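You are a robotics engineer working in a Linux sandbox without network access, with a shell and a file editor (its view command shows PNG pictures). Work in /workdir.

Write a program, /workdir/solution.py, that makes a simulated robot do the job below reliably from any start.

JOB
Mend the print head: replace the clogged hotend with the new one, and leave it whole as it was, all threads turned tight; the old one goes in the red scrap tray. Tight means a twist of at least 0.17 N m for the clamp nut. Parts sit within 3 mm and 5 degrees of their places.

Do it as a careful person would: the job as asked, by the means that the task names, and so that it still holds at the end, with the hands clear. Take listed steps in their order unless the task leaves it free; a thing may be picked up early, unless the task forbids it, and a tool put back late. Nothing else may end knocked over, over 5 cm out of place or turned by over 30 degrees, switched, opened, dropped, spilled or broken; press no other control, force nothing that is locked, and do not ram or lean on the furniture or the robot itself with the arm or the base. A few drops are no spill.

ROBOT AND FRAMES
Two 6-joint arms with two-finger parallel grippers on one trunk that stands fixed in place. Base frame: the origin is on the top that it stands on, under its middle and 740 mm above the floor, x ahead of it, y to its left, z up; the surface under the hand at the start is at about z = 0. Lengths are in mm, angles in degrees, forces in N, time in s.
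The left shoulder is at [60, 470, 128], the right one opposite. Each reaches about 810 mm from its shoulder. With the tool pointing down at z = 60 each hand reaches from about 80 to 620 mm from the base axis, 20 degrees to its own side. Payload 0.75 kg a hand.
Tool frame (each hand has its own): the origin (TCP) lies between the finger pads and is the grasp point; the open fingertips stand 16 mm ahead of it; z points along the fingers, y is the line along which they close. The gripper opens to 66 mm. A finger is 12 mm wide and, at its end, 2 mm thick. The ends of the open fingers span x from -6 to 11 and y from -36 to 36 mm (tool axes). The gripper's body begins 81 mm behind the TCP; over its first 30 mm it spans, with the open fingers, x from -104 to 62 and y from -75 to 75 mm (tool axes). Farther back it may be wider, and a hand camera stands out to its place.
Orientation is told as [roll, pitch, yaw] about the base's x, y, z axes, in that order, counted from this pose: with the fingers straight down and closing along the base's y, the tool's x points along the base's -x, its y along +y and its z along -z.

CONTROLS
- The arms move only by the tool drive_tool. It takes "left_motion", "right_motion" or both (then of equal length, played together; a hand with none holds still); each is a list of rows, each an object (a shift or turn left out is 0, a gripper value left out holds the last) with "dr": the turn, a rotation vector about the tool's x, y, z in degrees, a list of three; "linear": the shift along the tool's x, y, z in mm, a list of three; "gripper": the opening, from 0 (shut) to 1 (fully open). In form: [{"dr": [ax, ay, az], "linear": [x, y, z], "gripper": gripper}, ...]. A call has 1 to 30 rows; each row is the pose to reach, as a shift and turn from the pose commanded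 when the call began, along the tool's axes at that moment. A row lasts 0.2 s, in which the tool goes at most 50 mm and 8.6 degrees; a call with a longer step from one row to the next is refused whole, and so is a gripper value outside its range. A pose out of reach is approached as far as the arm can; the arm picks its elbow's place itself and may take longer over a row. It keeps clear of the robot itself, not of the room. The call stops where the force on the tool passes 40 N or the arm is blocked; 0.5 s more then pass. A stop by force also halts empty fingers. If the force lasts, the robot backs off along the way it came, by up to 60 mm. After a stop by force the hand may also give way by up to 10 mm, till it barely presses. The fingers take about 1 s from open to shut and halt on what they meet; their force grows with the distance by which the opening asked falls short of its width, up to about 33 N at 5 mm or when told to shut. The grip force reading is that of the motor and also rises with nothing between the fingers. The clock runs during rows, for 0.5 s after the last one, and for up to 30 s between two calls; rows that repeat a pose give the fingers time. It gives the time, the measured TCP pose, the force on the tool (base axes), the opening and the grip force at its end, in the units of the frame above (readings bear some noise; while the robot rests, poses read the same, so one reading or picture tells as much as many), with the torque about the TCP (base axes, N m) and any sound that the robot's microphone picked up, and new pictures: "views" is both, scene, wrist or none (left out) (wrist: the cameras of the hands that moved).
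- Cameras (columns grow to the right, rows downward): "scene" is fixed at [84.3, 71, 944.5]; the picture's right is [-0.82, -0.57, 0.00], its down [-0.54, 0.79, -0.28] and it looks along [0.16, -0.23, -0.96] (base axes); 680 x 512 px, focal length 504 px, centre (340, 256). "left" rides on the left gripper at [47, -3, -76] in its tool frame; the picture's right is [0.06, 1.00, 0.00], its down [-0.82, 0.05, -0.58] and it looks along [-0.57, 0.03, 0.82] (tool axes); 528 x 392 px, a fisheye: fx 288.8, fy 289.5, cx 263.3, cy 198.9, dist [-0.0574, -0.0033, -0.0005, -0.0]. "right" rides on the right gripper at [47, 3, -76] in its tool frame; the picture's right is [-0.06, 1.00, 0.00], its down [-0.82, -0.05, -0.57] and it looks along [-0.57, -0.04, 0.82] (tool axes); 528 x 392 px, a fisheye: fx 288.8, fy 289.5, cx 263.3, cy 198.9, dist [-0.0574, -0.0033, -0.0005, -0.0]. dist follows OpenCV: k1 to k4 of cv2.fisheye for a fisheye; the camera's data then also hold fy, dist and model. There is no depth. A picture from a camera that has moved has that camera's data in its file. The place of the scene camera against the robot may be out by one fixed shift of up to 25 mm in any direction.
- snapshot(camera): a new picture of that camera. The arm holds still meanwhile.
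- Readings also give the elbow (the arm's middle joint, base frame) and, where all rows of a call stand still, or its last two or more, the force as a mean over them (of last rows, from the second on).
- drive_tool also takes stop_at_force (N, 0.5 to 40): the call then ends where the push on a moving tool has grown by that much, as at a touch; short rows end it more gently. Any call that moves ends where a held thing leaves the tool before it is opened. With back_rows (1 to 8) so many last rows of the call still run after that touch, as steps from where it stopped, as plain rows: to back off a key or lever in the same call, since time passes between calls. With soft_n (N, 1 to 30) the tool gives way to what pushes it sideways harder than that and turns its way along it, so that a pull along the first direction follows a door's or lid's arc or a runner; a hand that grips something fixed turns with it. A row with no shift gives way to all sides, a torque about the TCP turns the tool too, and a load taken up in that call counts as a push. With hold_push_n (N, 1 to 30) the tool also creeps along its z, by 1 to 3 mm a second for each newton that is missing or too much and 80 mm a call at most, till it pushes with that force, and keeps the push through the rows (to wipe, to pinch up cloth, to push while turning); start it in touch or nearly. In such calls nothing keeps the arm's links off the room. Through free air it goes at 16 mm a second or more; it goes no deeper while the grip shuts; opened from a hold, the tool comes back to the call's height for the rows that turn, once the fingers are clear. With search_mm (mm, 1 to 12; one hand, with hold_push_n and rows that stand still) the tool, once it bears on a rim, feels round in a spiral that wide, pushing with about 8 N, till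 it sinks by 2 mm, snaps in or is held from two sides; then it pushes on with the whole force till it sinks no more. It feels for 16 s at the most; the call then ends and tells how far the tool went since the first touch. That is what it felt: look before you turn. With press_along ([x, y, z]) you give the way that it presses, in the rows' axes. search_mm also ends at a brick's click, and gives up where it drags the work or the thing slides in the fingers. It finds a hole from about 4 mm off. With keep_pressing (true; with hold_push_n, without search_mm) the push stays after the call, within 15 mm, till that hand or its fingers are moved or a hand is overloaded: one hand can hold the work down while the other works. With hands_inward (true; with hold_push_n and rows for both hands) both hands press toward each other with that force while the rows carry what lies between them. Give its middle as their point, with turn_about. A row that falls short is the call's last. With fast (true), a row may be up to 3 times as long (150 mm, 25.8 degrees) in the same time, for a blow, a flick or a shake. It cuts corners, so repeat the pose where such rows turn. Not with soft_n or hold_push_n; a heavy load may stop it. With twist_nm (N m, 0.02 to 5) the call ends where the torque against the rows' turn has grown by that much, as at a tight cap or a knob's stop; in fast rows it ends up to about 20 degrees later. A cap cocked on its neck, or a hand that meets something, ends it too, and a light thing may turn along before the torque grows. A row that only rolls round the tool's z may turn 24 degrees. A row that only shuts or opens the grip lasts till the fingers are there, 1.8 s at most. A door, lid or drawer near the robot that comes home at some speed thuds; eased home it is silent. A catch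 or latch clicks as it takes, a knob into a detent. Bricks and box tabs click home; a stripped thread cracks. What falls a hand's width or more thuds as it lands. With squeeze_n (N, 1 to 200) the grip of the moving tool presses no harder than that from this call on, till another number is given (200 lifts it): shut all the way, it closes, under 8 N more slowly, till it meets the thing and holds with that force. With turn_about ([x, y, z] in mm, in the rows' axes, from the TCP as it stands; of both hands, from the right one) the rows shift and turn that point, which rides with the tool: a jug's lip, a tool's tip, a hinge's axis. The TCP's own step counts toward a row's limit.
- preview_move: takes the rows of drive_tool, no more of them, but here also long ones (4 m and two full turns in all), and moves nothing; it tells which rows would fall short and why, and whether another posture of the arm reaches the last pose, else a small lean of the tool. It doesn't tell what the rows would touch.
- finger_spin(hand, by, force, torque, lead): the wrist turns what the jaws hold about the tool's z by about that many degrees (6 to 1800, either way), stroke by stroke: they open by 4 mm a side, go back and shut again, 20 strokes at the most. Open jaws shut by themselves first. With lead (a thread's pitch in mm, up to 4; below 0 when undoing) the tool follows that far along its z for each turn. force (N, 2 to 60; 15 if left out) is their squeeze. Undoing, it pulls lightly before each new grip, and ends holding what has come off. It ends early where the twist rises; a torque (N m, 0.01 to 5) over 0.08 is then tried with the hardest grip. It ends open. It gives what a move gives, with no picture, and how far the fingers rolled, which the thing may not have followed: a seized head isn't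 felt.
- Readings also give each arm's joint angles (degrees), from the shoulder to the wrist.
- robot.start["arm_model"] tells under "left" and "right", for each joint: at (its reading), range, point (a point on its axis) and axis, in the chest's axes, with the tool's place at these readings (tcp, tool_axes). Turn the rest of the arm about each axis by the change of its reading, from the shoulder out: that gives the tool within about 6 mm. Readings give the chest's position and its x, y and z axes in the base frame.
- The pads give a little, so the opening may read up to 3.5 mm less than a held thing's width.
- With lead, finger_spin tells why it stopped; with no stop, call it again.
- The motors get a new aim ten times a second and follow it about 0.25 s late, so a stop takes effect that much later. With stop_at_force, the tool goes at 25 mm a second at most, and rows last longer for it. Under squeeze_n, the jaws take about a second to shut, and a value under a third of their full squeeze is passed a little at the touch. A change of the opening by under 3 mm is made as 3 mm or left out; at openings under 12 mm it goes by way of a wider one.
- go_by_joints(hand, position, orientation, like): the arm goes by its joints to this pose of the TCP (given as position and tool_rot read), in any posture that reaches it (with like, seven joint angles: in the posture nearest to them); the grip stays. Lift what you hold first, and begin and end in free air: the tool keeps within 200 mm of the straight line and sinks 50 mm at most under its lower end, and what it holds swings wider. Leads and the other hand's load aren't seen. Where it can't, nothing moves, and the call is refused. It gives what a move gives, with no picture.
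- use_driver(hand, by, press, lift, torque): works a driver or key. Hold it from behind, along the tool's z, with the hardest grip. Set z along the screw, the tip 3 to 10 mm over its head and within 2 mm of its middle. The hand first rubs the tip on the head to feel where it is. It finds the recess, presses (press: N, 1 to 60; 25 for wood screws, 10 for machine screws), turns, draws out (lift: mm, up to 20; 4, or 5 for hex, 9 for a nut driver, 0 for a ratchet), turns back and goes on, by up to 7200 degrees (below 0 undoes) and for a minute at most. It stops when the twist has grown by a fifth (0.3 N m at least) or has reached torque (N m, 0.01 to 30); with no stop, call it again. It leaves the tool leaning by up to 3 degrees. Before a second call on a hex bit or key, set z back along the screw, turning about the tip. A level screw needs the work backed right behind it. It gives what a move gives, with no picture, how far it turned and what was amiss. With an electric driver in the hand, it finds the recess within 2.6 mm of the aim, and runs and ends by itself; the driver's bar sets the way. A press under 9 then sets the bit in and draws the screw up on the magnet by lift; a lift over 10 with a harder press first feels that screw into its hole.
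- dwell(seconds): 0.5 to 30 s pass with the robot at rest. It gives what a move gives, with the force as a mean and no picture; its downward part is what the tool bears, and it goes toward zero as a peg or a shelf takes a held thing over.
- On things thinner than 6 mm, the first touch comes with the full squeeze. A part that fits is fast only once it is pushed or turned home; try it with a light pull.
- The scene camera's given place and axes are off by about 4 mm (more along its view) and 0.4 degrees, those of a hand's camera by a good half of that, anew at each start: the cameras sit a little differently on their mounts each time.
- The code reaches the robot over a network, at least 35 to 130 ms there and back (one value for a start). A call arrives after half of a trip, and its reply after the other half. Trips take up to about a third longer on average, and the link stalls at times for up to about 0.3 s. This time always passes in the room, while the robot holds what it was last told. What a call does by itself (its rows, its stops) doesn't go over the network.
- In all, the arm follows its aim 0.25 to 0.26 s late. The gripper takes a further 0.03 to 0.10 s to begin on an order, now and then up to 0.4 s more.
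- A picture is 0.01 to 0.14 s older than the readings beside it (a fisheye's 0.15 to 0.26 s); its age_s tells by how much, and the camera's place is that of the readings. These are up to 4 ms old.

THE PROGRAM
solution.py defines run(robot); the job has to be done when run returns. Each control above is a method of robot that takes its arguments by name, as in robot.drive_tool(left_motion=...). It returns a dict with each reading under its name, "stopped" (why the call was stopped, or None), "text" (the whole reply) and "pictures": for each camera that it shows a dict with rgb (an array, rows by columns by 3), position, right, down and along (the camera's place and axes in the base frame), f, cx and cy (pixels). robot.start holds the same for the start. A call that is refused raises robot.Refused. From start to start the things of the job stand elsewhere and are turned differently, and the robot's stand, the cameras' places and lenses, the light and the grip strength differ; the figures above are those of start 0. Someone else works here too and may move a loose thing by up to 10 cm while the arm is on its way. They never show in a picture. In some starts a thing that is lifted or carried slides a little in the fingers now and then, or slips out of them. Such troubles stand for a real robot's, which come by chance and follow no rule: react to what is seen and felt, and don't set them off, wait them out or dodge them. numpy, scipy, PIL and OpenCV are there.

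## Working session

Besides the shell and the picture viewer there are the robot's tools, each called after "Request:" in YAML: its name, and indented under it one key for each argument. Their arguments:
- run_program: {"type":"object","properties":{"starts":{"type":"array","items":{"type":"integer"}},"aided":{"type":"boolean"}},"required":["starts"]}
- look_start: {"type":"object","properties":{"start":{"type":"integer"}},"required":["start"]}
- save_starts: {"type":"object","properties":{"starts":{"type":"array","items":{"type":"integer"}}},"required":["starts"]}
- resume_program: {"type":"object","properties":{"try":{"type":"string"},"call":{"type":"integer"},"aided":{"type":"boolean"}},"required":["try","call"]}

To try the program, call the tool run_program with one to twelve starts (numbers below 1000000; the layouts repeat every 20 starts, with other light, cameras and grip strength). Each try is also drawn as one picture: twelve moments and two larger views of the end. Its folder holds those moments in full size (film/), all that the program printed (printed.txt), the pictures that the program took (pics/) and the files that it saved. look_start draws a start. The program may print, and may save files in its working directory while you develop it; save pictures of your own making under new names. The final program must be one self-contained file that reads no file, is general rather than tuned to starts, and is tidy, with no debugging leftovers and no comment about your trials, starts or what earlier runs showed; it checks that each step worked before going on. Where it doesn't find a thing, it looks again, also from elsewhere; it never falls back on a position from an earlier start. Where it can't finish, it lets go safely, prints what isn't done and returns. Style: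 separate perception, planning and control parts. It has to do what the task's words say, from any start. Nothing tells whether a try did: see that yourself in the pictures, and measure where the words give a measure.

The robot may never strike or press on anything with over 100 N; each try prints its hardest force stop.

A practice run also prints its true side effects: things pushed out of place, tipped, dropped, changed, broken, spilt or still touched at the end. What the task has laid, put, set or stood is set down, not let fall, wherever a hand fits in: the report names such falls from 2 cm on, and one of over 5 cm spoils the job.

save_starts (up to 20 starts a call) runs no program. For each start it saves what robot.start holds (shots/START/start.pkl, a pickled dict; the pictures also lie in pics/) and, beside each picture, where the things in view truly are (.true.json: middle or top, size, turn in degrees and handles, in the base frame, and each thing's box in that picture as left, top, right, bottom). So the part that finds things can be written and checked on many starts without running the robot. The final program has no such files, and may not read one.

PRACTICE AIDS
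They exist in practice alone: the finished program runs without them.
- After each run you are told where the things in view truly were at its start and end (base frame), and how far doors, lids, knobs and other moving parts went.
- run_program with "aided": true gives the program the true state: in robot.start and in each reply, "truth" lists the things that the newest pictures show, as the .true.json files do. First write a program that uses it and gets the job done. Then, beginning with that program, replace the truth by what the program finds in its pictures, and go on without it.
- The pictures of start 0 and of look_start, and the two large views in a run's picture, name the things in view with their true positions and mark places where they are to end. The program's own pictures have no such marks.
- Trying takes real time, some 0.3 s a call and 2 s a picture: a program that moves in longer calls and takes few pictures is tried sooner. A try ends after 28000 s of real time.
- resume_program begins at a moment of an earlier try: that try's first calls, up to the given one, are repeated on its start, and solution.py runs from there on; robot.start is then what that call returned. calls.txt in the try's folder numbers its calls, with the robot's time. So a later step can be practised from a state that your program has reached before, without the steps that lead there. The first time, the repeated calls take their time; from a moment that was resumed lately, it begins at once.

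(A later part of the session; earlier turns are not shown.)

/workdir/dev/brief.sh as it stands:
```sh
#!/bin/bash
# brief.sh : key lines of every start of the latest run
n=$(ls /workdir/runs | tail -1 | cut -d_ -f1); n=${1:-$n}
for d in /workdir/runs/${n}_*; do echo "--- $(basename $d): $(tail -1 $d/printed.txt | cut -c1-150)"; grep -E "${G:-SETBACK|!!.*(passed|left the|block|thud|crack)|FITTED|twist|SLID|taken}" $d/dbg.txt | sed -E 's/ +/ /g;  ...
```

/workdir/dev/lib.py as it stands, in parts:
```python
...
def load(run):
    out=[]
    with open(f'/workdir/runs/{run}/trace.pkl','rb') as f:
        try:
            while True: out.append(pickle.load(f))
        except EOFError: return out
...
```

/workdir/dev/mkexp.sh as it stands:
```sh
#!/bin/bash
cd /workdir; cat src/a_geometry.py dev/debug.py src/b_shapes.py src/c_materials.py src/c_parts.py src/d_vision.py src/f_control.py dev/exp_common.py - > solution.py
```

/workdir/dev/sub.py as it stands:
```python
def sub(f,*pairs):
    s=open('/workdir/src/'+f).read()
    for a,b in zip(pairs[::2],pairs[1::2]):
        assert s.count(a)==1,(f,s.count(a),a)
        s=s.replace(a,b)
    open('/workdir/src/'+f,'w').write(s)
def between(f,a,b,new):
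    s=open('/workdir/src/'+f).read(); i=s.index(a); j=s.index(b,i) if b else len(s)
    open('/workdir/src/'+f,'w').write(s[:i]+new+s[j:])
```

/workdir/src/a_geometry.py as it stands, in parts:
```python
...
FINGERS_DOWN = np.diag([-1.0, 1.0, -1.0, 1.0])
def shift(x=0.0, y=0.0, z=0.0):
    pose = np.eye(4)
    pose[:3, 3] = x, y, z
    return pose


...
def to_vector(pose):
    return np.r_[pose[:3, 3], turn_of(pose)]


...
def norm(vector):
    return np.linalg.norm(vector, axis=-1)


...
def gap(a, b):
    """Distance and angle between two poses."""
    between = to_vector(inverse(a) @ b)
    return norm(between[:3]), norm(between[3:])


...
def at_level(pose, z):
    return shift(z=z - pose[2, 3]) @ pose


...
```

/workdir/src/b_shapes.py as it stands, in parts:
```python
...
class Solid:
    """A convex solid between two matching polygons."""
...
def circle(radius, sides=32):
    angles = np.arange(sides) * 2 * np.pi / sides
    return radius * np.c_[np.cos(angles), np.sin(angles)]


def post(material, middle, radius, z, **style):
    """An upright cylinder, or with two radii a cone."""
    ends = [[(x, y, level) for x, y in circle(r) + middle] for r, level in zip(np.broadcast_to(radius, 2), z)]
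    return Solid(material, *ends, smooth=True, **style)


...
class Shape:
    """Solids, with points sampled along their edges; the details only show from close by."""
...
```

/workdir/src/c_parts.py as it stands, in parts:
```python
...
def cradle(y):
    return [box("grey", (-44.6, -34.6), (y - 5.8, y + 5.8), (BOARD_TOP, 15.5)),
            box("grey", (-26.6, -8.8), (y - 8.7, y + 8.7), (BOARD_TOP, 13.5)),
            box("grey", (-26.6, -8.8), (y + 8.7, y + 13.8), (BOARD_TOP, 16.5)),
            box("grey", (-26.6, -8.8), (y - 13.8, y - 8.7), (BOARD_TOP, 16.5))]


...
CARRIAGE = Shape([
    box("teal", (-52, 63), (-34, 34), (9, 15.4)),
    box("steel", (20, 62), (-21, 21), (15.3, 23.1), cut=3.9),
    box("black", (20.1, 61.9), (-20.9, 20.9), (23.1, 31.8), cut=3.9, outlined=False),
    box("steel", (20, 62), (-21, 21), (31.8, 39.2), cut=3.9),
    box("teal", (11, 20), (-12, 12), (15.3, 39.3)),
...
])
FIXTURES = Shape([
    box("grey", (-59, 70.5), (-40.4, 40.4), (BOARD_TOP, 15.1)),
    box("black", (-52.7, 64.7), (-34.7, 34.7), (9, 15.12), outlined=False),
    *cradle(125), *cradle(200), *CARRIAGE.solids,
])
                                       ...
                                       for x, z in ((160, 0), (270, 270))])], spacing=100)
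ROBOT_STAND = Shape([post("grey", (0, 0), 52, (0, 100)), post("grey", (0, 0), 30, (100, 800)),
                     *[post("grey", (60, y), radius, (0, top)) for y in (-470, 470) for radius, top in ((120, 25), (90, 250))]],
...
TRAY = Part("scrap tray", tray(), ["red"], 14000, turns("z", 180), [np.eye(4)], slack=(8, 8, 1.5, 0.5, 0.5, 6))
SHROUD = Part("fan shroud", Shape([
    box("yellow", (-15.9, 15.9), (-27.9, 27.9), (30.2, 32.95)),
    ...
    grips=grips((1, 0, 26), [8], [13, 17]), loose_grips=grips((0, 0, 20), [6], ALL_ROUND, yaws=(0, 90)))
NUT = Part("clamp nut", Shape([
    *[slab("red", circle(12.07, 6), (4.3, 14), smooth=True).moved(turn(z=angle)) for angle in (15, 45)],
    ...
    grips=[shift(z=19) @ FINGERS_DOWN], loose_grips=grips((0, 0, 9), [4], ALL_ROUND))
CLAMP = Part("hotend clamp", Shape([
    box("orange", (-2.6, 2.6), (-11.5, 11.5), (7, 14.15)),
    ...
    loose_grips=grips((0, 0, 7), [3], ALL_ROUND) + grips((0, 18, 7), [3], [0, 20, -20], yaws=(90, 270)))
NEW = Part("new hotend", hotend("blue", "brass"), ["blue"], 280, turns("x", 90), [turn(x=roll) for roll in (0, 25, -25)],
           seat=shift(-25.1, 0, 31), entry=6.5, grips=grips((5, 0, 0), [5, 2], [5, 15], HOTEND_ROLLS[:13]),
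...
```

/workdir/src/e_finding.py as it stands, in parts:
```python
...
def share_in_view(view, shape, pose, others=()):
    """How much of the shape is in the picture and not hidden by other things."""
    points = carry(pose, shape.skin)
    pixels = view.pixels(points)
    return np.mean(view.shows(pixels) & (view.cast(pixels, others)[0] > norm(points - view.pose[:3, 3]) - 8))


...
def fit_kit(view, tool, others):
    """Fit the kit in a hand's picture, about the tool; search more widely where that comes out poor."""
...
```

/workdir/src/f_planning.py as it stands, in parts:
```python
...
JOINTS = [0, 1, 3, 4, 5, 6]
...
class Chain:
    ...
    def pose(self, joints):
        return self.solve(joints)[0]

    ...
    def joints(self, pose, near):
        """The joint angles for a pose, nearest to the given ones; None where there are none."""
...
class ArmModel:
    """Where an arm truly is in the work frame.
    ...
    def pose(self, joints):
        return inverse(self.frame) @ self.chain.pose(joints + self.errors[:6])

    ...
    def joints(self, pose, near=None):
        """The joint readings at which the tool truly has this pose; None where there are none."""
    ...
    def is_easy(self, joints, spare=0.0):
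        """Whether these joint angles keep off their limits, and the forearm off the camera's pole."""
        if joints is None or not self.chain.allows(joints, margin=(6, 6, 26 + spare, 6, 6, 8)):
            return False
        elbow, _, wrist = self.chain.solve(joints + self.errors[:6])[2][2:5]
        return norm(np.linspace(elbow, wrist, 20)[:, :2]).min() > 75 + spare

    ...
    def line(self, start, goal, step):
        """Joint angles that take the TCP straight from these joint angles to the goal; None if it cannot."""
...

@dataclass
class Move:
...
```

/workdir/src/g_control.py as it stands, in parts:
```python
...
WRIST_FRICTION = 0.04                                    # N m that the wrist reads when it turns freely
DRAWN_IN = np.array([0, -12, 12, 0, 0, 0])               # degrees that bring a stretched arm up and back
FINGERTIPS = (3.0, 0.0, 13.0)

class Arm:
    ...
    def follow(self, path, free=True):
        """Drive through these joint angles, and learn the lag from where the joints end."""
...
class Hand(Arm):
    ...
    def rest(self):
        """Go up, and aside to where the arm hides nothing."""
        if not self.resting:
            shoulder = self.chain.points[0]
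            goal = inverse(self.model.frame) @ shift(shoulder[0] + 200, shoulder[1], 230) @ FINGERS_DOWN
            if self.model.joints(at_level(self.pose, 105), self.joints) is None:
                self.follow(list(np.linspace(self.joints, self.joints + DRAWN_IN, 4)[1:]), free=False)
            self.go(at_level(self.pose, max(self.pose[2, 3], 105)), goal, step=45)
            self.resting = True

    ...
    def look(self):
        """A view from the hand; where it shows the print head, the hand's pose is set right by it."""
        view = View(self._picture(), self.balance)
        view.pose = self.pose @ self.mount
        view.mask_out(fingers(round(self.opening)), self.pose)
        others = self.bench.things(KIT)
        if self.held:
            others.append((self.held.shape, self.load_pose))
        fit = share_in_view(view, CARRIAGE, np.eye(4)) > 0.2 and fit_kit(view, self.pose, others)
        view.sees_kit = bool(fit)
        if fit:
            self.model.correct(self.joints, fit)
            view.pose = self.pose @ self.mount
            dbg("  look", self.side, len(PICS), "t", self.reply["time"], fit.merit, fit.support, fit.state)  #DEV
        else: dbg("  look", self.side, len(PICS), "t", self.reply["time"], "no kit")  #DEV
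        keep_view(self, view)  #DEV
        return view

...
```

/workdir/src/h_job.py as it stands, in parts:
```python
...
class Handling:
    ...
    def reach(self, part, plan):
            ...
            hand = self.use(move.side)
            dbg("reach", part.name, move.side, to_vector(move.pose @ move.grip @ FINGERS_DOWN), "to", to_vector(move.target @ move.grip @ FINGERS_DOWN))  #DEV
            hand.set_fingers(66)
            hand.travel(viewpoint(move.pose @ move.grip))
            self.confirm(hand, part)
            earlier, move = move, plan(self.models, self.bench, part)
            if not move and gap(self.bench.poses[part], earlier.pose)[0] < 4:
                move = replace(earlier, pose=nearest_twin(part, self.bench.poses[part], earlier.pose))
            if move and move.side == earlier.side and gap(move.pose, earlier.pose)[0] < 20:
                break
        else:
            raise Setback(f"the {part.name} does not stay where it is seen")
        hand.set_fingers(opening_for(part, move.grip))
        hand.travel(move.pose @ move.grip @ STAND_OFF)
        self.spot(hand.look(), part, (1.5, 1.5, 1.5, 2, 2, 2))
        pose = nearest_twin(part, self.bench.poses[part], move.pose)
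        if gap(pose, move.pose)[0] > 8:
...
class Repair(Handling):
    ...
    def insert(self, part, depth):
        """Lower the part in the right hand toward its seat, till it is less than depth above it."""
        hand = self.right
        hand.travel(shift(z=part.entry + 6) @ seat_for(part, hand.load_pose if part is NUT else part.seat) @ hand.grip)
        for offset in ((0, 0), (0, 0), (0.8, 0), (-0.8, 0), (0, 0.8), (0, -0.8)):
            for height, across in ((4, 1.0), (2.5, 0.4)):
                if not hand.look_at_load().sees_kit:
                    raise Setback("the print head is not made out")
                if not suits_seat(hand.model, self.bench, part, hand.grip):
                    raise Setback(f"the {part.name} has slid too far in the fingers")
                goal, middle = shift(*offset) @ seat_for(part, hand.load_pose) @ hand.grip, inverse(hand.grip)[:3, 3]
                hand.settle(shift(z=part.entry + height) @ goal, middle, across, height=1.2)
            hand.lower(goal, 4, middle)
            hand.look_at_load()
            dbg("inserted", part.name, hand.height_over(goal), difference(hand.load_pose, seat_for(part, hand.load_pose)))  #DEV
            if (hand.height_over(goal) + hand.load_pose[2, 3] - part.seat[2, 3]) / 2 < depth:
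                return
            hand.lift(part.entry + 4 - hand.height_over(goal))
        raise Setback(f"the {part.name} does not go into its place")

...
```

```bash
cd /workdir && W=120 G='inserted|FITTED' dev/brief.sh | sed 's/inserted//; s/hotend clamp/CL/; s/new hotend/NEW/; s/fan shroud/SH/; s/clamp nut/NUT/' | grep -v -E "SH|NUT"
```

```text
--- 030_start29: The print head is mended.
 NEW -0.12 [0.15 -0.1 -0.07 -0.44 0.17 0.19]
FITTED NEW [0.14 0.08 -0.47 -0.66 -0.79 -0.2]
 CL 1.78 [-0.07 0.17 2.27 -0.37 1.5 0.19]
 CL 3.56 [0.05 -0.22 3.74 -0.74 0.51 0.08]
 CL 3.40 [0.24 -0.71 3.7 -0.28 -0.07 0.15]
 CL 1.65 [-0.02 -0.21 2.15 0.26 0.46 0.06]
 CL 0.03 [0.1 0.59 0.21 -0.42 1.51 -0.]
FITTED CL [0.94 0.35 -1.01 -0.96 -0.24 -0.8]
--- 030_start32: The print head is mended.
 NEW 0.27 [0.8 1.45 0.35 3.72 -0.34 -0.45]
FITTED NEW [0.85 0.11 -0.35 7.62 -3.88 3.15]
 NEW 2.86 [-0.13 -0.56 2.9 -0.78 0.02 0.26]
 NEW -0.78 [0.73 0.04 -0.77 -0.59 -0.54 -0.12]
FITTED NEW [0.9 -1.26 -1.33 7.23 -0.94 0.69]
 CL 3.68 [0.13 0.33 3.96 0.26 0.19 0.05]
 CL 1.82 [0.27 -0.4 1.9 -0.72 0.61 0.29]
 CL 0.26 [0.33 -0.68 0.36 -0.72 0.47 -0.04]
FITTED CL [0.4 -0.06 -0.63 0.17 -0.56 0.26]
--- 030_start40: The print head is mended.
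 NEW 0.11 [0.56 0.63 0.06 -1.28 0.44 -0.12]
FITTED NEW [0.25 0.62 -0.06 2.33 -0.52 -0.14]
 CL 1.65 [0.18 0.73 2.03 0.22 1.03 0.2]
 CL 3.40 [-0.03 -0.31 3.69 -0.14 0.86 0.15]
 CL -0.10 [0.25 -0.42 0.5 -0.86 1.69 -0.02]
FITTED CL [0.98 -0.25 -0.85 -1.12 -0.25 -1.16]
--- 030_start50: The print head is mended.
 NEW 3.60 [0.1 0.1 3.62 -0.42 0.09 0.02]
 NEW 3.75 [0.47 0.23 3.58 -0.5 0.23 -0.05]
 NEW 3.71 [1.27 -0.06 3.59 -0.73 -0.34 -0.09]
 NEW 0.42 [-1.02 0.19 0.63 -1.3 0.2 -0.22]
FITTED NEW [-0.79 -0.69 -0.13 4.57 -0.83 -0.17]
 CL -0.65 [-0.35 -0.12 0.15 -0.42 0.92 -0.25]
FITTED CL [-0.02 -0. -0.95 -0.71 0.45 -0.29]
--- 030_start59: The print head is mended.
 NEW -0.23 [0.62 0.73 -0.19 0.14 0.22 0.07]
FITTED NEW [0.86 1.34 -0.89 -2.89 -0.8 -0.6]
 CL 0.27 [0.29 -0.13 0.59 -0.73 0.13 -0.14]
FITTED CL [1.12 0.23 -0.86 -0.29 -0.63 0.04]
--- 030_start74: The print head is mended.
 NEW 3.41 [0.58 0.29 3.34 0.19 -0.08 -0.16]
 NEW -0.22 [0.34 0.35 -0.29 -0.89 -0.29 0.1]
FITTED NEW [0.36 0.98 -0.23 -2.65 -0.5 -0.76]
 CL 1.89 [-0.01 0.29 2.31 -0.37 1.17 0.37]
 CL -0.07 [-0.09 0.32 0.41 -0.7 1.11 0.27]
FITTED CL [0.91 0.39 -0.91 -0.41 -1.34 0.57]
--- 030_start95: The print head is mended.
 NEW 3.47 [0.29 0.29 3.71 -1. -0.04 -0.08]
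 NEW 3.48 [0.15 -0.5 3.64 -1.26 0.23 0.22]
 NEW 3.32 [1.21 0.19 3.33 -1.45 -0.18 -0.18]
 NEW 3.59 [-1.27 0.35 3.36 -0.01 0.23 -0.33]
 NEW 2.93 [1.19 0.61 3.08 -0.73 -0.72 -0.69]
 NEW -0.48 [0.18 -0.41 -0.61 -1.23 -0.72 -0.15]
FITTED NEW [0.15 0.02 -0.54 -0.22 -0.72 -0.21]
 CL 19.41 [0.43 1.57 19.4 -0.27 0.89 0.07]
 CL 1.69 [-0.06 0.38 2.03 -0.03 0.97 0.2]
 CL -0.36 [0.26 0.13 0.43 -0.61 0.79 0.17]
FITTED CL [1.1 0.01 -1.03 -0.55 -0.08 0.23]
```

```bash
cd /workdir && python3 - <<'E'
exec(open('dev/sub.py').read())
between('c_parts.py','ROBOT_STAND = ','@dataclass','''POLE = np.array([(-12.0, 0.0, 85.0), (-240.0, 0.0, 800.0)])
ROBOT_STAND = Shape([
    post("grey", (0, 0), 52, (0, 60)), post("grey", (0, 0), 38, (60, 95)),
    Solid("grey", *[end + np.c_[circle(24), np.zeros(32)] for end in POLE], smooth=True),
    *[post("grey", (60, y), radius, (0, top)) for y in (-470, 470) for radius, top in ((120, 25), (90, 250))],
], spacing=100)


''')
sub('c_parts.py','FIXTURES = Shape([','CRADLES = Shape([*cradle(125), *cradle(200)])\nFIXTURES = Shape([','*cradle(125), *cradle(200), *CARRIAGE.solids','*CRADLES.solids, *CARRIAGE.solids')
sub('f_planning.py',"return norm(np.linspace(elbow, wrist, 20)[:, :2]).min() > 75 + spare","return norm(np.linspace(elbow, wrist, 20)[:, None] - np.linspace(*POLE, 40)).min() > 75 + spare")
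sub('g_control.py','''            if self.model.joints(at_level(self.pose, 105), self.joints) is None:
                self.follow(list(np.linspace(self.joints, self.joints + DRAWN_IN, 4)[1:]), free=False)
''','''            if self.joints[2] < BENT_ELBOW:
                bend = (BENT_ELBOW + 5 - self.joints[2]) * DRAWN_IN
                self.follow(list(np.linspace(self.joints, self.joints + bend, 7)[1:]), free=False)
''','''DRAWN_IN = np.array([0, -12, 12, 0, 0, 0])               # degrees that bring a stretched arm up and back
''','''BENT_ELBOW = 40.0                                        # degrees from which the hand can rise straight up
DRAWN_IN = np.array([0, -0.8, 1, 0, -0.2, 0])            # how the joints turn to bring a stretched arm up and back
''','''        fit = share_in_view(view, CARRIAGE, np.eye(4)) > 0.2 and fit_kit(view, self.pose, others)
''','''        landmarks = share_in_view(view, CARRIAGE, np.eye(4)) > 0.2 or share_in_view(view, CRADLES, np.eye(4), others) > 0.4
        fit = landmarks and fit_kit(view, self.pose, others)
''',"where it shows the print head, the hand's pose is set right by it","where it shows the print head or the cradles, these set the hand's pose right")
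sub('h_job.py',"gap(move.pose, earlier.pose)[0] < 20","gap(move.pose, earlier.pose)[0] < 10",
"for offset in ((0, 0), (0, 0), (0.8, 0), (-0.8, 0), (0, 0.8), (0, -0.8)):","for offset in ((0, 0), (0, 0), (-0.5, 0), (0.5, 0), (0, 0.7), (0, -0.7), (-1, 0), (1, 0)):")
E
python3 - <<'E'
exec(open('dev/lib.py').read())
S=[pickle.load(open(f,'rb')) for f in _g.glob('shots/*/start.pkl')]+[load('030_start43')[0]['start']]
for st in S:
    for side in ('left','right'):
        m=ArmModel(st,side); q=np.array(st[side+'_joint angles'])[JOINTS]; q0=q
        if q[2]<BENT_ELBOW: q=q+(BENT_ELBOW+5-q[2])*DRAWN_IN; print(side,q0[2],to_vector(m.pose(q0)@FINGERS_DOWN).round(),to_vector(m.pose(q)@FINGERS_DOWN).round(),np.round(st['right_position']))
        sh=m.chain.points[0]
        if m.line(q,shift(sh[0]+200,sh[1],230)@FINGERS_DOWN,45) is None: print('FAIL')
E
dev/build.sh; python3 dev/t_plan.py moved 100 2 | grep -E "NO MOVE|ROUTE|bad"
```

```text
left 11.6 [288.  -4. 223.   1.   0.  -0.] [253.  69. 295.   1.   0.  -0.] [ 368. -358.  278.]
left 28.0 [350.  41. 223.   1.   1.  -0.] [325.  78. 258.   1.   1.  -0.] [ 347. -231.  225.]
left 22.8 [350.  36. 224.   1.   1.  -0.] [319.  84. 270.   1.   1.  -0.] [ 284. -210.  291.]
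left 37.5 [287.  16. 223.   1.   0.  -0.] [278.  35. 238.   1.   0.  -0.] [ 301. -291.  300.]
left 21.0 [351.  35. 223.   1.   1.  -0.] [317.  86. 274.   1.   1.  -0.] [ 340. -294.  284.]
left 31.9 [288.   9. 223.   1.   0.  -0.] [272.  41. 249.   1.   0.  -0.] [ 317. -272.  299.]
left 22.6 [289.   0. 223.   1.   1.  -0.] [264.  52. 270.   1.   1.  -0.] [ 410. -358.  225.]
left 28.8 [288.   6. 223.   1.   0.  -0.] [269.  44. 256.   1.   0.  -0.] [ 370. -410.  248.]
left 39.9 [287.  20. 223.   1.   0.  -0.] [281.  33. 233.   1.   0.  -0.] [ 292. -199.  290.]
left 38.8 [348.  54. 223.   1.   1.  -0.] [338.  69. 235.   1.   1.  -0.] [ 342. -238.  261.]
left 32.9 [349.  46. 224.   1.   1.  -0.] [331.  73. 248.   1.   1.  -0.] [ 305. -176.  246.]
left 38.9 [349.  55. 223.   1.   1.  -0.] [339.  69. 235.   1.   1.  -0.] [ 305. -286.  294.]
left 35.0 [285.  43. 267.   1.   0.  -0.] [272.  68. 285.   1.   0.  -0.] [ 284. -210.  318.]
left 35.9 [288.  15. 224.   1.   0.  -0.] [277.  37. 242.   1.   0.  -0.] [ 424. -409.  249.]
left 32.8 [287.  10. 224.   1.   1.  -0.] [272.  40. 248.   1.   1.  -0.] [ 312. -398.  269.]
left 19.4 [288.  -2. 227.   0.   0.  -0.] [260.  56. 281.   0.   0.  -0.] [ 284. -308.  332.]
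left 26.2 [289.   3. 223.   1.   0.  -0.] [267.  48. 262.   1.   0.  -0.] [ 309. -322.  339.]
left 15.5 [288.  -4. 223.   1.   0.  -0.] [256.  62. 286.   1.   0.  -0.] [ 306. -320.  342.]
1936 solution.py
8 L8 clamp nut at [ 93. -91.   9.] yaw -1 stance [0. 0. 0.] 5.6s NO MOVE
bad 1 of 100 {('right', False): 85, ('right', True): 5, ('left', True): 9}
```

Request:
run_program:
  starts: [43,61,82,123,144,165,186,207,231,253,276,298]

```text
start 43: the program ran to its end; ended at 790 s after 599 calls; force stops 0; side effects: none; picture: runs/031_start43/film.png
truly, at the start (base frame, mm): new hotend middle [147.0, -16.0, 14.0], turned 95.0 degrees; hotend clamp middle [240.0, -105.0, 38.0], turned -90.0 degrees; clamp nut middle [240.0, -123.0, 52.0], turned -90.0 degrees; fan shroud middle [209.0, -105.0, 37.0], turned -90.0 degrees; clogged hotend middle [215.0, -105.0, 31.0], turned -90.0 degrees; red scrap tray top [230.0, -295.0, 13.0], turned -90.0 degrees; print head carriage middle [247.0, -105.0, 30.0], turned -90.0 degrees; repair kit board middle [270.0, -105.0, 8.0], turned -90.0 degrees; red scrap tray middle [230.0, -295.0, 20.0], turned -90.0 degrees; print head leaflet middle [551.0, -250.0, 133.0], turned -90.0 degrees; yellow towel middle [325.0, 389.0, 25.0], its own corners [[355.0, 489.0, 8.0], [255.0, 408.0, 1.0], [299.0, 268.0, 3.0], [374.0, 436.0, 15.0]], 20% lying open
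truly, at the end (base frame, mm): new hotend middle [214.0, -106.0, 31.0], turned -89.0 degrees; hotend clamp middle [239.0, -106.0, 38.0], turned -90.0 degrees; clamp nut middle [239.0, -124.0, 52.0], turned 51.0 degrees; fan shroud middle [208.0, -106.0, 37.0], turned -90.0 degrees; clogged hotend middle [230.0, -292.0, 24.0], turned -90.0 degrees; red scrap tray top [230.0, -295.0, 13.0], turned -90.0 degrees; yellow towel middle [325.0, 389.0, 25.0], its own corners [[355.0, 489.0, 8.0], [255.0, 408.0, 1.0], [299.0, 268.0, 3.0], [374.0, 436.0, 15.0]], 20% lying open; red scrap tray middle [230.0, -295.0, 20.0], turned -90.0 degrees; print head leaflet middle [551.0, -250.0, 133.0], turned -90.0 degrees; print head carriage middle [247.0, -106.0, 30.0], turned -90.0 degrees; repair kit board middle [270.0, -105.0, 8.0], turned -90.0 degrees
The print head is mended.

start 61: the program ran to its end; ended at 742 s after 580 calls; force stops 0; side effects: none; picture: runs/031_start61/film.png
truly, at the start (base frame, mm): new hotend middle [126.0, -4.0, 11.0], turned 25.0 degrees; hotend clamp middle [290.0, -55.0, 38.0], turned -90.0 degrees; clamp nut middle [290.0, -73.0, 52.0], turned -90.0 degrees; fan shroud middle [259.0, -55.0, 37.0], turned -90.0 degrees; clogged hotend middle [265.0, -55.0, 31.0], turned -90.0 degrees; red scrap tray top [280.0, -245.0, 13.0], turned -90.0 degrees; print head carriage middle [297.0, -55.0, 30.0], turned -90.0 degrees; repair kit board middle [320.0, -55.0, 8.0], turned -90.0 degrees; red scrap tray middle [280.0, -245.0, 20.0], turned -90.0 degrees; print head leaflet middle [582.0, -219.0, 133.0], turned -91.0 degrees
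truly, at the end (base frame, mm): new hotend middle [264.0, -56.0, 31.0], turned -89.0 degrees; hotend clamp middle [289.0, -56.0, 38.0], turned -89.0 degrees; clamp nut middle [289.0, -73.0, 52.0], turned 9.0 degrees; fan shroud middle [258.0, -55.0, 37.0], turned -90.0 degrees; clogged hotend middle [281.0, -246.0, 24.0], turned -91.0 degrees; red scrap tray top [280.0, -247.0, 13.0], turned -90.0 degrees; yellow towel middle [375.0, 439.0, 25.0], its own corners [[405.0, 539.0, 8.0], [305.0, 458.0, 1.0], [349.0, 318.0, 3.0], [424.0, 486.0, 15.0]], 20% lying open; red scrap tray middle [280.0, -247.0, 20.0], turned -90.0 degrees; print head leaflet middle [582.0, -219.0, 133.0], turned -91.0 degrees
The print head is mended.

start 82: the program ran to its end; ended at 796 s after 636 calls; force stops 0; side effects: none; picture: runs/031_start82/film.png
truly, at the start (base frame, mm): new hotend middle [266.0, 31.0, 20.0], turned 84.0 degrees; hotend clamp middle [290.0, -55.0, 38.0], turned -90.0 degrees; clamp nut middle [290.0, -73.0, 52.0], turned -90.0 degrees; fan shroud middle [259.0, -55.0, 37.0], turned -90.0 degrees; clogged hotend middle [265.0, -55.0, 31.0], turned -90.0 degrees; red scrap tray top [280.0, -245.0, 13.0], turned -90.0 degrees; red scrap tray middle [280.0, -245.0, 20.0], turned -90.0 degrees; print head carriage middle [297.0, -55.0, 30.0], turned -90.0 degrees; repair kit board middle [320.0, -55.0, 8.0], turned -90.0 degrees; print head leaflet middle [594.0, -223.0, 133.0], turned -83.0 degrees; yellow towel middle [375.0, 439.0, 25.0], its own corners [[405.0, 539.0, 8.0], [305.0, 458.0, 1.0], [349.0, 318.0, 3.0], [424.0, 486.0, 15.0]], 20% lying open
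truly, at the end (base frame, mm): new hotend middle [266.0, -53.0, 31.0], turned -88.0 degrees; hotend clamp middle [291.0, -53.0, 38.0], turned -90.0 degrees; clamp nut middle [291.0, -71.0, 52.0], turned 50.0 degrees; fan shroud middle [260.0, -53.0, 37.0], turned -90.0 degrees; clogged hotend middle [284.0, -243.0, 24.0], turned -91.0 degrees; red scrap tray top [282.0, -242.0, 13.0], turned -90.0 degrees; red scrap tray middle [282.0, -242.0, 20.0], turned -90.0 degrees; print head leaflet middle [594.0, -223.0, 133.0], turned -83.0 degrees
The print head is mended.

start 123: the program ran to its end; ended at 772 s after 613 calls; force stops 0; side effects: none; picture: runs/031_start123/film.png
truly, at the start (base frame, mm): new hotend middle [147.0, -16.0, 14.0], turned 95.0 degrees; hotend clamp middle [240.0, -105.0, 38.0], turned -90.0 degrees; clamp nut middle [240.0, -123.0, 52.0], turned -90.0 degrees; fan shroud middle [209.0, -105.0, 37.0], turned -90.0 degrees; clogged hotend middle [215.0, -105.0, 31.0], turned -90.0 degrees; red scrap tray top [230.0, -295.0, 13.0], turned -90.0 degrees; yellow towel middle [325.0, 389.0, 25.0], its own corners [[355.0, 489.0, 8.0], [255.0, 408.0, 1.0], [299.0, 268.0, 3.0], [374.0, 436.0, 15.0]], 20% lying open; red scrap tray middle [230.0, -295.0, 20.0], turned -90.0 degrees; print head leaflet middle [551.0, -250.0, 133.0], turned -90.0 degrees; print head carriage middle [247.0, -105.0, 30.0], turned -90.0 degrees; repair kit board middle [270.0, -105.0, 8.0], turned -90.0 degrees
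truly, at the end (base frame, mm): new hotend middle [215.0, -105.0, 31.0], turned -90.0 degrees; hotend clamp middle [239.0, -106.0, 38.0], turned -91.0 degrees; clamp nut middle [239.0, -123.0, 52.0], turned 49.0 degrees; fan shroud middle [208.0, -105.0, 37.0], turned -90.0 degrees; clogged hotend middle [230.0, -292.0, 24.0], turned -90.0 degrees; red scrap tray top [230.0, -294.0, 13.0], turned -90.0 degrees; yellow towel middle [325.0, 389.0, 25.0], its own corners [[355.0, 489.0, 8.0], [255.0, 408.0, 1.0], [299.0, 268.0, 3.0], [374.0, 436.0, 15.0]], 20% lying open; red scrap tray middle [230.0, -294.0, 20.0], turned -90.0 degrees; print head leaflet middle [551.0, -250.0, 133.0], turned -90.0 degrees; print head carriage middle [247.0, -105.0, 30.0], turned -90.0 degrees; repair kit board middle [269.0, -105.0, 8.0], turned -90.0 degrees
The print head is mended.

start 144: the program ran to its end; ended at 331 s after 134 calls; force stops 0; side effects: none; picture: runs/031_start144/film.png
truly, at the start (base frame, mm): new hotend middle [194.0, 54.0, 20.0], turned -68.0 degrees; hotend clamp middle [240.0, -105.0, 38.0], turned -90.0 degrees; clamp nut middle [240.0, -123.0, 52.0], turned -90.0 degrees; fan shroud middle [209.0, -105.0, 37.0], turned -90.0 degrees; clogged hotend middle [215.0, -105.0, 31.0], turned -90.0 degrees; red scrap tray top [230.0, -295.0, 13.0], turned -90.0 degrees; yellow towel middle [325.0, 389.0, 25.0], its own corners [[355.0, 489.0, 8.0], [255.0, 408.0, 1.0], [299.0, 268.0, 3.0], [374.0, 436.0, 15.0]], 20% lying open; red scrap tray middle [230.0, -295.0, 20.0], turned -90.0 degrees; print head leaflet middle [528.0, -240.0, 133.0], turned -87.0 degrees; print head carriage middle [247.0, -105.0, 30.0], turned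 -90.0 degrees; repair kit board middle [270.0, -105.0, 8.0], turned -90.0 degrees
truly, at the end (base frame, mm): new hotend middle [194.0, 53.0, 20.0], turned -68.0 degrees; hotend clamp middle [240.0, -105.0, 38.0], turned -90.0 degrees; clamp nut middle [240.0, -123.0, 52.0], turned -90.0 degrees; fan shroud middle [209.0, -105.0, 37.0], turned -90.0 degrees; clogged hotend middle [215.0, -105.0, 31.0], turned -90.0 degrees; red scrap tray top [230.0, -295.0, 13.0], turned -90.0 degrees; yellow towel middle [325.0, 389.0, 25.0], its own corners [[355.0, 489.0, 8.0], [255.0, 408.0, 1.0], [299.0, 268.0, 3.0], [374.0, 436.0, 15.0]], 20% lying open; red scrap tray middle [230.0, -295.0, 20.0], turned -90.0 degrees; print head leaflet middle [528.0, -240.0, 133.0], turned -87.0 degrees; print head carriage middle [247.0, -105.0, 30.0], turned -90.0 degrees; repair kit board middle [270.0, -105.0, 8.0], turned -90.0 degrees
Setback: a pose is out of the left arm's reach.
Setback: a pose is out of the left arm's reach.
Setback: a pose is out of the left arm's reach.
Setback: a pose is out of the left arm's reach.
Setback: a pose is out of the left arm's reach.
Setback: a pose is out of the left arm's reach.
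Setback: a pose is out of the left arm's reach.
Setback: a pose is out of the left arm's reach.
Setback: a pose is out of the left arm's reach.
Setback: a pose is out of the left arm's reach.
Setback: a pose is out of the left arm's reach.
Setback: a pose is out of the left arm's reach.
Setback: a pose is out of the left arm's reach.
Setback: a pose is out of the left arm's reach.
Setback: a pose is out of the left arm's reach.
Not done: take off the fan shroud, take off the clamp nut, take off the hotend clamp, scrap the clogged hotend, fit the new hotend, fit the hotend clamp, fit the clamp nut, fit the fan shroud.

start 165: the program ran to its end; ended at 742 s after 594 calls; force stops 0; side effects: none; picture: runs/031_start165/film.png
truly, at the start (base frame, mm): new hotend middle [195.0, 39.0, 20.0], turned -135.0 degrees; hotend clamp middle [240.0, -55.0, 38.0], turned -90.0 degrees; clamp nut middle [240.0, -73.0, 52.0], turned -90.0 degrees; fan shroud middle [209.0, -55.0, 37.0], turned -90.0 degrees; clogged hotend middle [215.0, -55.0, 31.0], turned -90.0 degrees; red scrap tray top [230.0, -245.0, 13.0], turned -90.0 degrees; print head carriage middle [247.0, -55.0, 30.0], turned -90.0 degrees; repair kit board middle [270.0, -55.0, 8.0], turned -90.0 degrees; print head leaflet middle [517.0, -216.0, 133.0], turned -85.0 degrees; red scrap tray middle [230.0, -245.0, 20.0], turned -90.0 degrees
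truly, at the end (base frame, mm): new hotend middle [215.0, -54.0, 31.0], turned -89.0 degrees; hotend clamp middle [240.0, -53.0, 38.0], turned -90.0 degrees; clamp nut middle [241.0, -71.0, 52.0], turned 53.0 degrees; fan shroud middle [209.0, -54.0, 37.0], turned -90.0 degrees; clogged hotend middle [230.0, -243.0, 24.0], turned -90.0 degrees; red scrap tray top [231.0, -243.0, 13.0], turned -90.0 degrees; yellow towel middle [325.0, 439.0, 25.0], its own corners [[355.0, 539.0, 8.0], [255.0, 458.0, 1.0], [299.0, 318.0, 3.0], [374.0, 486.0, 15.0]], 20% lying open; red scrap tray middle [231.0, -243.0, 20.0], turned -90.0 degrees; print head leaflet middle [517.0, -216.0, 133.0], turned -85.0 degrees
Setback: the left fingers did not come down on the motor.
The print head is mended.

start 186: the program ran to its end; ended at 946 s after 669 calls; force stops 0; side effects: none; picture: runs/031_start186/film.png
truly, at the start (base frame, mm): new hotend middle [130.0, 21.0, 20.0], turned -100.0 degrees; hotend clamp middle [190.0, -55.0, 38.0], turned -90.0 degrees; clamp nut middle [190.0, -73.0, 52.0], turned -90.0 degrees; fan shroud middle [159.0, -55.0, 37.0], turned -90.0 degrees; clogged hotend middle [165.0, -55.0, 31.0], turned -90.0 degrees; red scrap tray top [180.0, -245.0, 13.0], turned -90.0 degrees; print head carriage middle [197.0, -55.0, 30.0], turned -90.0 degrees; repair kit board middle [220.0, -55.0, 8.0], turned -90.0 degrees; print head leaflet middle [480.0, -173.0, 133.0], turned -81.0 degrees; red scrap tray middle [180.0, -245.0, 20.0], turned -90.0 degrees
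truly, at the end (base frame, mm): new hotend middle [164.0, -57.0, 31.0], turned -89.0 degrees; hotend clamp middle [189.0, -57.0, 38.0], turned -91.0 degrees; clamp nut middle [189.0, -74.0, 52.0], turned 32.0 degrees; fan shroud middle [158.0, -56.0, 37.0], turned -90.0 degrees; clogged hotend middle [181.0, -250.0, 24.0], turned -90.0 degrees; red scrap tray top [180.0, -246.0, 13.0], turned -90.0 degrees; yellow towel middle [275.0, 439.0, 25.0], its own corners [[305.0, 539.0, 8.0], [205.0, 458.0, 1.0], [249.0, 318.0, 3.0], [324.0, 486.0, 15.0]], 20% lying open; red scrap tray middle [180.0, -246.0, 20.0], turned -90.0 degrees; print head leaflet middle [480.0, -173.0, 133.0], turned -81.0 degrees
Setback: the clamp nut has slid too far in the fingers.
The print head is mended.

start 207: the program ran to its end; ended at 821 s after 579 calls; force stops 0; side effects: none; picture: runs/031_start207/film.png
truly, at the start (base frame, mm): new hotend middle [224.0, -18.0, 20.0], turned -56.0 degrees; hotend clamp middle [240.0, -105.0, 38.0], turned -90.0 degrees; clamp nut middle [240.0, -123.0, 52.0], turned -90.0 degrees; fan shroud middle [209.0, -105.0, 37.0], turned -90.0 degrees; clogged hotend middle [215.0, -105.0, 31.0], turned -90.0 degrees; red scrap tray top [230.0, -295.0, 13.0], turned -90.0 degrees; yellow towel middle [325.0, 389.0, 25.0], its own corners [[355.0, 489.0, 8.0], [255.0, 408.0, 1.0], [299.0, 268.0, 3.0], [374.0, 436.0, 15.0]], 20% lying open; red scrap tray middle [230.0, -295.0, 20.0], turned -90.0 degrees; print head leaflet middle [544.0, -219.0, 133.0], turned -87.0 degrees; print head carriage middle [247.0, -105.0, 30.0], turned -90.0 degrees; repair kit board middle [270.0, -105.0, 8.0], turned -90.0 degrees
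truly, at the end (base frame, mm): new hotend middle [214.0, -107.0, 31.0], turned -90.0 degrees; hotend clamp middle [239.0, -107.0, 38.0], turned -89.0 degrees; clamp nut middle [239.0, -125.0, 52.0], turned 20.0 degrees; fan shroud middle [208.0, -107.0, 37.0], turned -90.0 degrees; clogged hotend middle [229.0, -300.0, 24.0], turned -90.0 degrees; red scrap tray top [229.0, -296.0, 13.0], turned -90.0 degrees; red scrap tray middle [229.0, -296.0, 20.0], turned -90.0 degrees; print head leaflet middle [544.0, -219.0, 133.0], turned -87.0 degrees; print head carriage middle [246.0, -107.0, 30.0], turned -90.0 degrees; repair kit board middle [269.0, -106.0, 8.0], turned -90.0 degrees
Setback: the right arm was stopped: stopped in row 1 (right hand): the held thing left the tool; the commanded pose is now the measured one.
The print head is mended.

start 231: the program ran to its end; ended at 792 s after 615 calls; force stops 0; side effects: none; picture: runs/031_start231/film.png
truly, at the start (base frame, mm): new hotend middle [192.0, 22.0, 13.0], turned 45.0 degrees; hotend clamp middle [290.0, -55.0, 38.0], turned -90.0 degrees; clamp nut middle [290.0, -73.0, 52.0], turned -90.0 degrees; fan shroud middle [259.0, -55.0, 37.0], turned -90.0 degrees; clogged hotend middle [265.0, -55.0, 31.0], turned -90.0 degrees; red scrap tray top [280.0, -245.0, 13.0], turned -90.0 degrees; print head carriage middle [297.0, -55.0, 30.0], turned -90.0 degrees; repair kit board middle [320.0, -55.0, 8.0], turned -90.0 degrees; red scrap tray middle [280.0, -245.0, 20.0], turned -90.0 degrees; print head leaflet middle [557.0, -259.0, 133.0], turned -87.0 degrees; yellow towel middle [375.0, 439.0, 25.0], its own corners [[405.0, 539.0, 8.0], [305.0, 458.0, 1.0], [349.0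, 318.0, 3.0], [424.0, 486.0, 15.0]], 20% lying open
truly, at the end (base frame, mm): new hotend middle [265.0, -53.0, 31.0], turned -91.0 degrees; hotend clamp middle [290.0, -54.0, 38.0], turned -90.0 degrees; clamp nut middle [290.0, -71.0, 52.0], turned 43.0 degrees; fan shroud middle [259.0, -54.0, 37.0], turned -90.0 degrees; clogged hotend middle [281.0, -239.0, 24.0], turned -90.0 degrees; red scrap tray top [280.0, -243.0, 13.0], turned -90.0 degrees; red scrap tray middle [280.0, -243.0, 20.0], turned -90.0 degrees; print head leaflet middle [557.0, -259.0, 133.0], turned -87.0 degrees
The print head is mended.

start 253: the program ran to its end; ended at 753 s after 581 calls; force stops 0; side effects: none; picture: runs/031_start253/film.png
truly, at the start (base frame, mm): new hotend middle [122.0, 123.0, 20.0], turned 84.0 degrees; hotend clamp middle [190.0, -55.0, 38.0], turned -90.0 degrees; clamp nut middle [190.0, -73.0, 52.0], turned -90.0 degrees; fan shroud middle [159.0, -55.0, 37.0], turned -90.0 degrees; clogged hotend middle [165.0, -55.0, 31.0], turned -90.0 degrees; red scrap tray top [180.0, -245.0, 13.0], turned -90.0 degrees; print head carriage middle [197.0, -55.0, 30.0], turned -90.0 degrees; repair kit board middle [220.0, -55.0, 8.0], turned -90.0 degrees; print head leaflet middle [474.0, -186.0, 133.0], turned -85.0 degrees; red scrap tray middle [180.0, -245.0, 20.0], turned -90.0 degrees
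truly, at the end (base frame, mm): new hotend middle [164.0, -55.0, 31.0], turned -90.0 degrees; hotend clamp middle [189.0, -56.0, 38.0], turned -90.0 degrees; clamp nut middle [189.0, -73.0, 52.0], turned -5.0 degrees; fan shroud middle [158.0, -55.0, 37.0], turned -90.0 degrees; clogged hotend middle [181.0, -250.0, 24.0], turned -90.0 degrees; red scrap tray top [180.0, -245.0, 13.0], turned -90.0 degrees; yellow towel middle [275.0, 439.0, 25.0], its own corners [[305.0, 539.0, 8.0], [205.0, 458.0, 1.0], [249.0, 318.0, 3.0], [324.0, 486.0, 15.0]], 20% lying open; red scrap tray middle [180.0, -245.0, 20.0], turned -90.0 degrees; print head leaflet middle [474.0, -186.0, 133.0], turned -85.0 degrees
The print head is mended.

start 276: the program ran to its end; ended at 954 s after 722 calls; force stops 0; side effects: none; picture: runs/031_start276/film.png
truly, at the start (base frame, mm): new hotend middle [137.0, 99.0, 20.0], turned 155.0 degrees; hotend clamp middle [190.0, -55.0, 38.0], turned -90.0 degrees; clamp nut middle [190.0, -73.0, 52.0], turned -90.0 degrees; fan shroud middle [159.0, -55.0, 37.0], turned -90.0 degrees; clogged hotend middle [165.0, -55.0, 31.0], turned -90.0 degrees; red scrap tray top [180.0, -245.0, 13.0], turned -90.0 degrees; print head carriage middle [197.0, -55.0, 30.0], turned -90.0 degrees; print head leaflet middle [455.0, -247.0, 133.0], turned -87.0 degrees; repair kit board middle [220.0, -55.0, 8.0], turned -90.0 degrees; red scrap tray middle [180.0, -245.0, 20.0], turned -90.0 degrees
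truly, at the end (base frame, mm): new hotend middle [164.0, -55.0, 31.0], turned -90.0 degrees; hotend clamp middle [189.0, -55.0, 38.0], turned -90.0 degrees; clamp nut middle [189.0, -73.0, 52.0], turned 47.0 degrees; fan shroud middle [158.0, -55.0, 37.0], turned -90.0 degrees; clogged hotend middle [180.0, -250.0, 24.0], turned -89.0 degrees; red scrap tray top [179.0, -246.0, 13.0], turned -90.0 degrees; yellow towel middle [275.0, 439.0, 25.0], its own corners [[305.0, 539.0, 8.0], [205.0, 458.0, 1.0], [249.0, 318.0, 3.0], [324.0, 486.0, 15.0]], 20% lying open; print head leaflet middle [455.0, -247.0, 133.0], turned -87.0 degrees; red scrap tray middle [179.0, -246.0, 20.0], turned -90.0 degrees
Setback: the left fingers did not come down on the motor.
The print head is mended.

start 298: the program ran to its end; ended at 822 s after 644 calls; force stops 0; side effects: none; picture: runs/031_start298/film.png
truly, at the start (base frame, mm): new hotend middle [156.0, 67.0, 11.0], turned 1.0 degrees; hotend clamp middle [290.0, -55.0, 38.0], turned -90.0 degrees; clamp nut middle [290.0, -73.0, 52.0], turned -90.0 degrees; fan shroud middle [259.0, -55.0, 37.0], turned -90.0 degrees; clogged hotend middle [265.0, -55.0, 31.0], turned -90.0 degrees; red scrap tray top [280.0, -245.0, 13.0], turned -90.0 degrees; red scrap tray middle [280.0, -245.0, 20.0], turned -90.0 degrees; print head carriage middle [297.0, -55.0, 30.0], turned -90.0 degrees; repair kit board middle [320.0, -55.0, 8.0], turned -90.0 degrees; print head leaflet middle [590.0, -204.0, 133.0], turned -97.0 degrees
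truly, at the end (base frame, mm): new hotend middle [264.0, -55.0, 31.0], turned 90.0 degrees; hotend clamp middle [289.0, -55.0, 38.0], turned -91.0 degrees; clamp nut middle [289.0, -73.0, 52.0], turned 49.0 degrees; fan shroud middle [258.0, -55.0, 37.0], turned -90.0 degrees; clogged hotend middle [281.0, -246.0, 24.0], turned -90.0 degrees; red scrap tray top [280.0, -245.0, 13.0], turned -90.0 degrees; yellow towel middle [375.0, 439.0, 25.0], its own corners [[405.0, 539.0, 8.0], [305.0, 458.0, 1.0], [349.0, 318.0, 3.0], [424.0, 486.0, 15.0]], 20% lying open; red scrap tray middle [280.0, -245.0, 20.0], turned -90.0 degrees; print head leaflet middle [590.0, -204.0, 133.0], turned -97.0 degrees
The print head is mended.
```

```bash
cd /workdir && ls && ls runs | tail -15 && wc -l src/*.py && cat dev/brief.sh && cat dev/build.sh
```

```text
__pycache__
dev
old
pics
runs
shots
solution.py
src
start0
view
030_start59
030_start74
030_start95
031_start123
031_start144
031_start165
031_start186
031_start207
031_start231
031_start253
031_start276
031_start298
031_start43
031_start61
031_start82
  102 src/a_geometry.py
   98 src/b_shapes.py
   28 src/c_materials.py
  154 src/c_parts.py
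  207 src/d_vision.py
  282 src/e_finding.py
  329 src/f_planning.py
  316 src/g_control.py
  380 src/h_job.py
 1896 total
#!/bin/bash
# brief.sh : key lines of every start of the latest run
n=$(ls /workdir/runs | tail -1 | cut -d_ -f1); n=${1:-$n}
for d in /workdir/runs/${n}_*; do echo "--- $(basename $d): $(tail -1 $d/printed.txt | cut -c1-150)"; grep -E "${G:-SETBACK|!!.*(passed|left the|block|thud|crack)|FITTED|twist|SLID|taken}" $d/dbg.txt | sed -E 's/ +/ /g; s/\[ /[/g; s/ \]/]/g' | cut -c1-${W:-200}; done
#!/bin/bash
# build.sh [extra.py] : development build;  build.sh final : the tidy program
cd /workdir
if [ "$1" = final ]; then cat src/*.py | grep -v '#DEV' > solution.py
else cat src/*.py dev/debug.py $1 > solution.py; fi
python3 -m py_compile solution.py && wc -l solution.py
```

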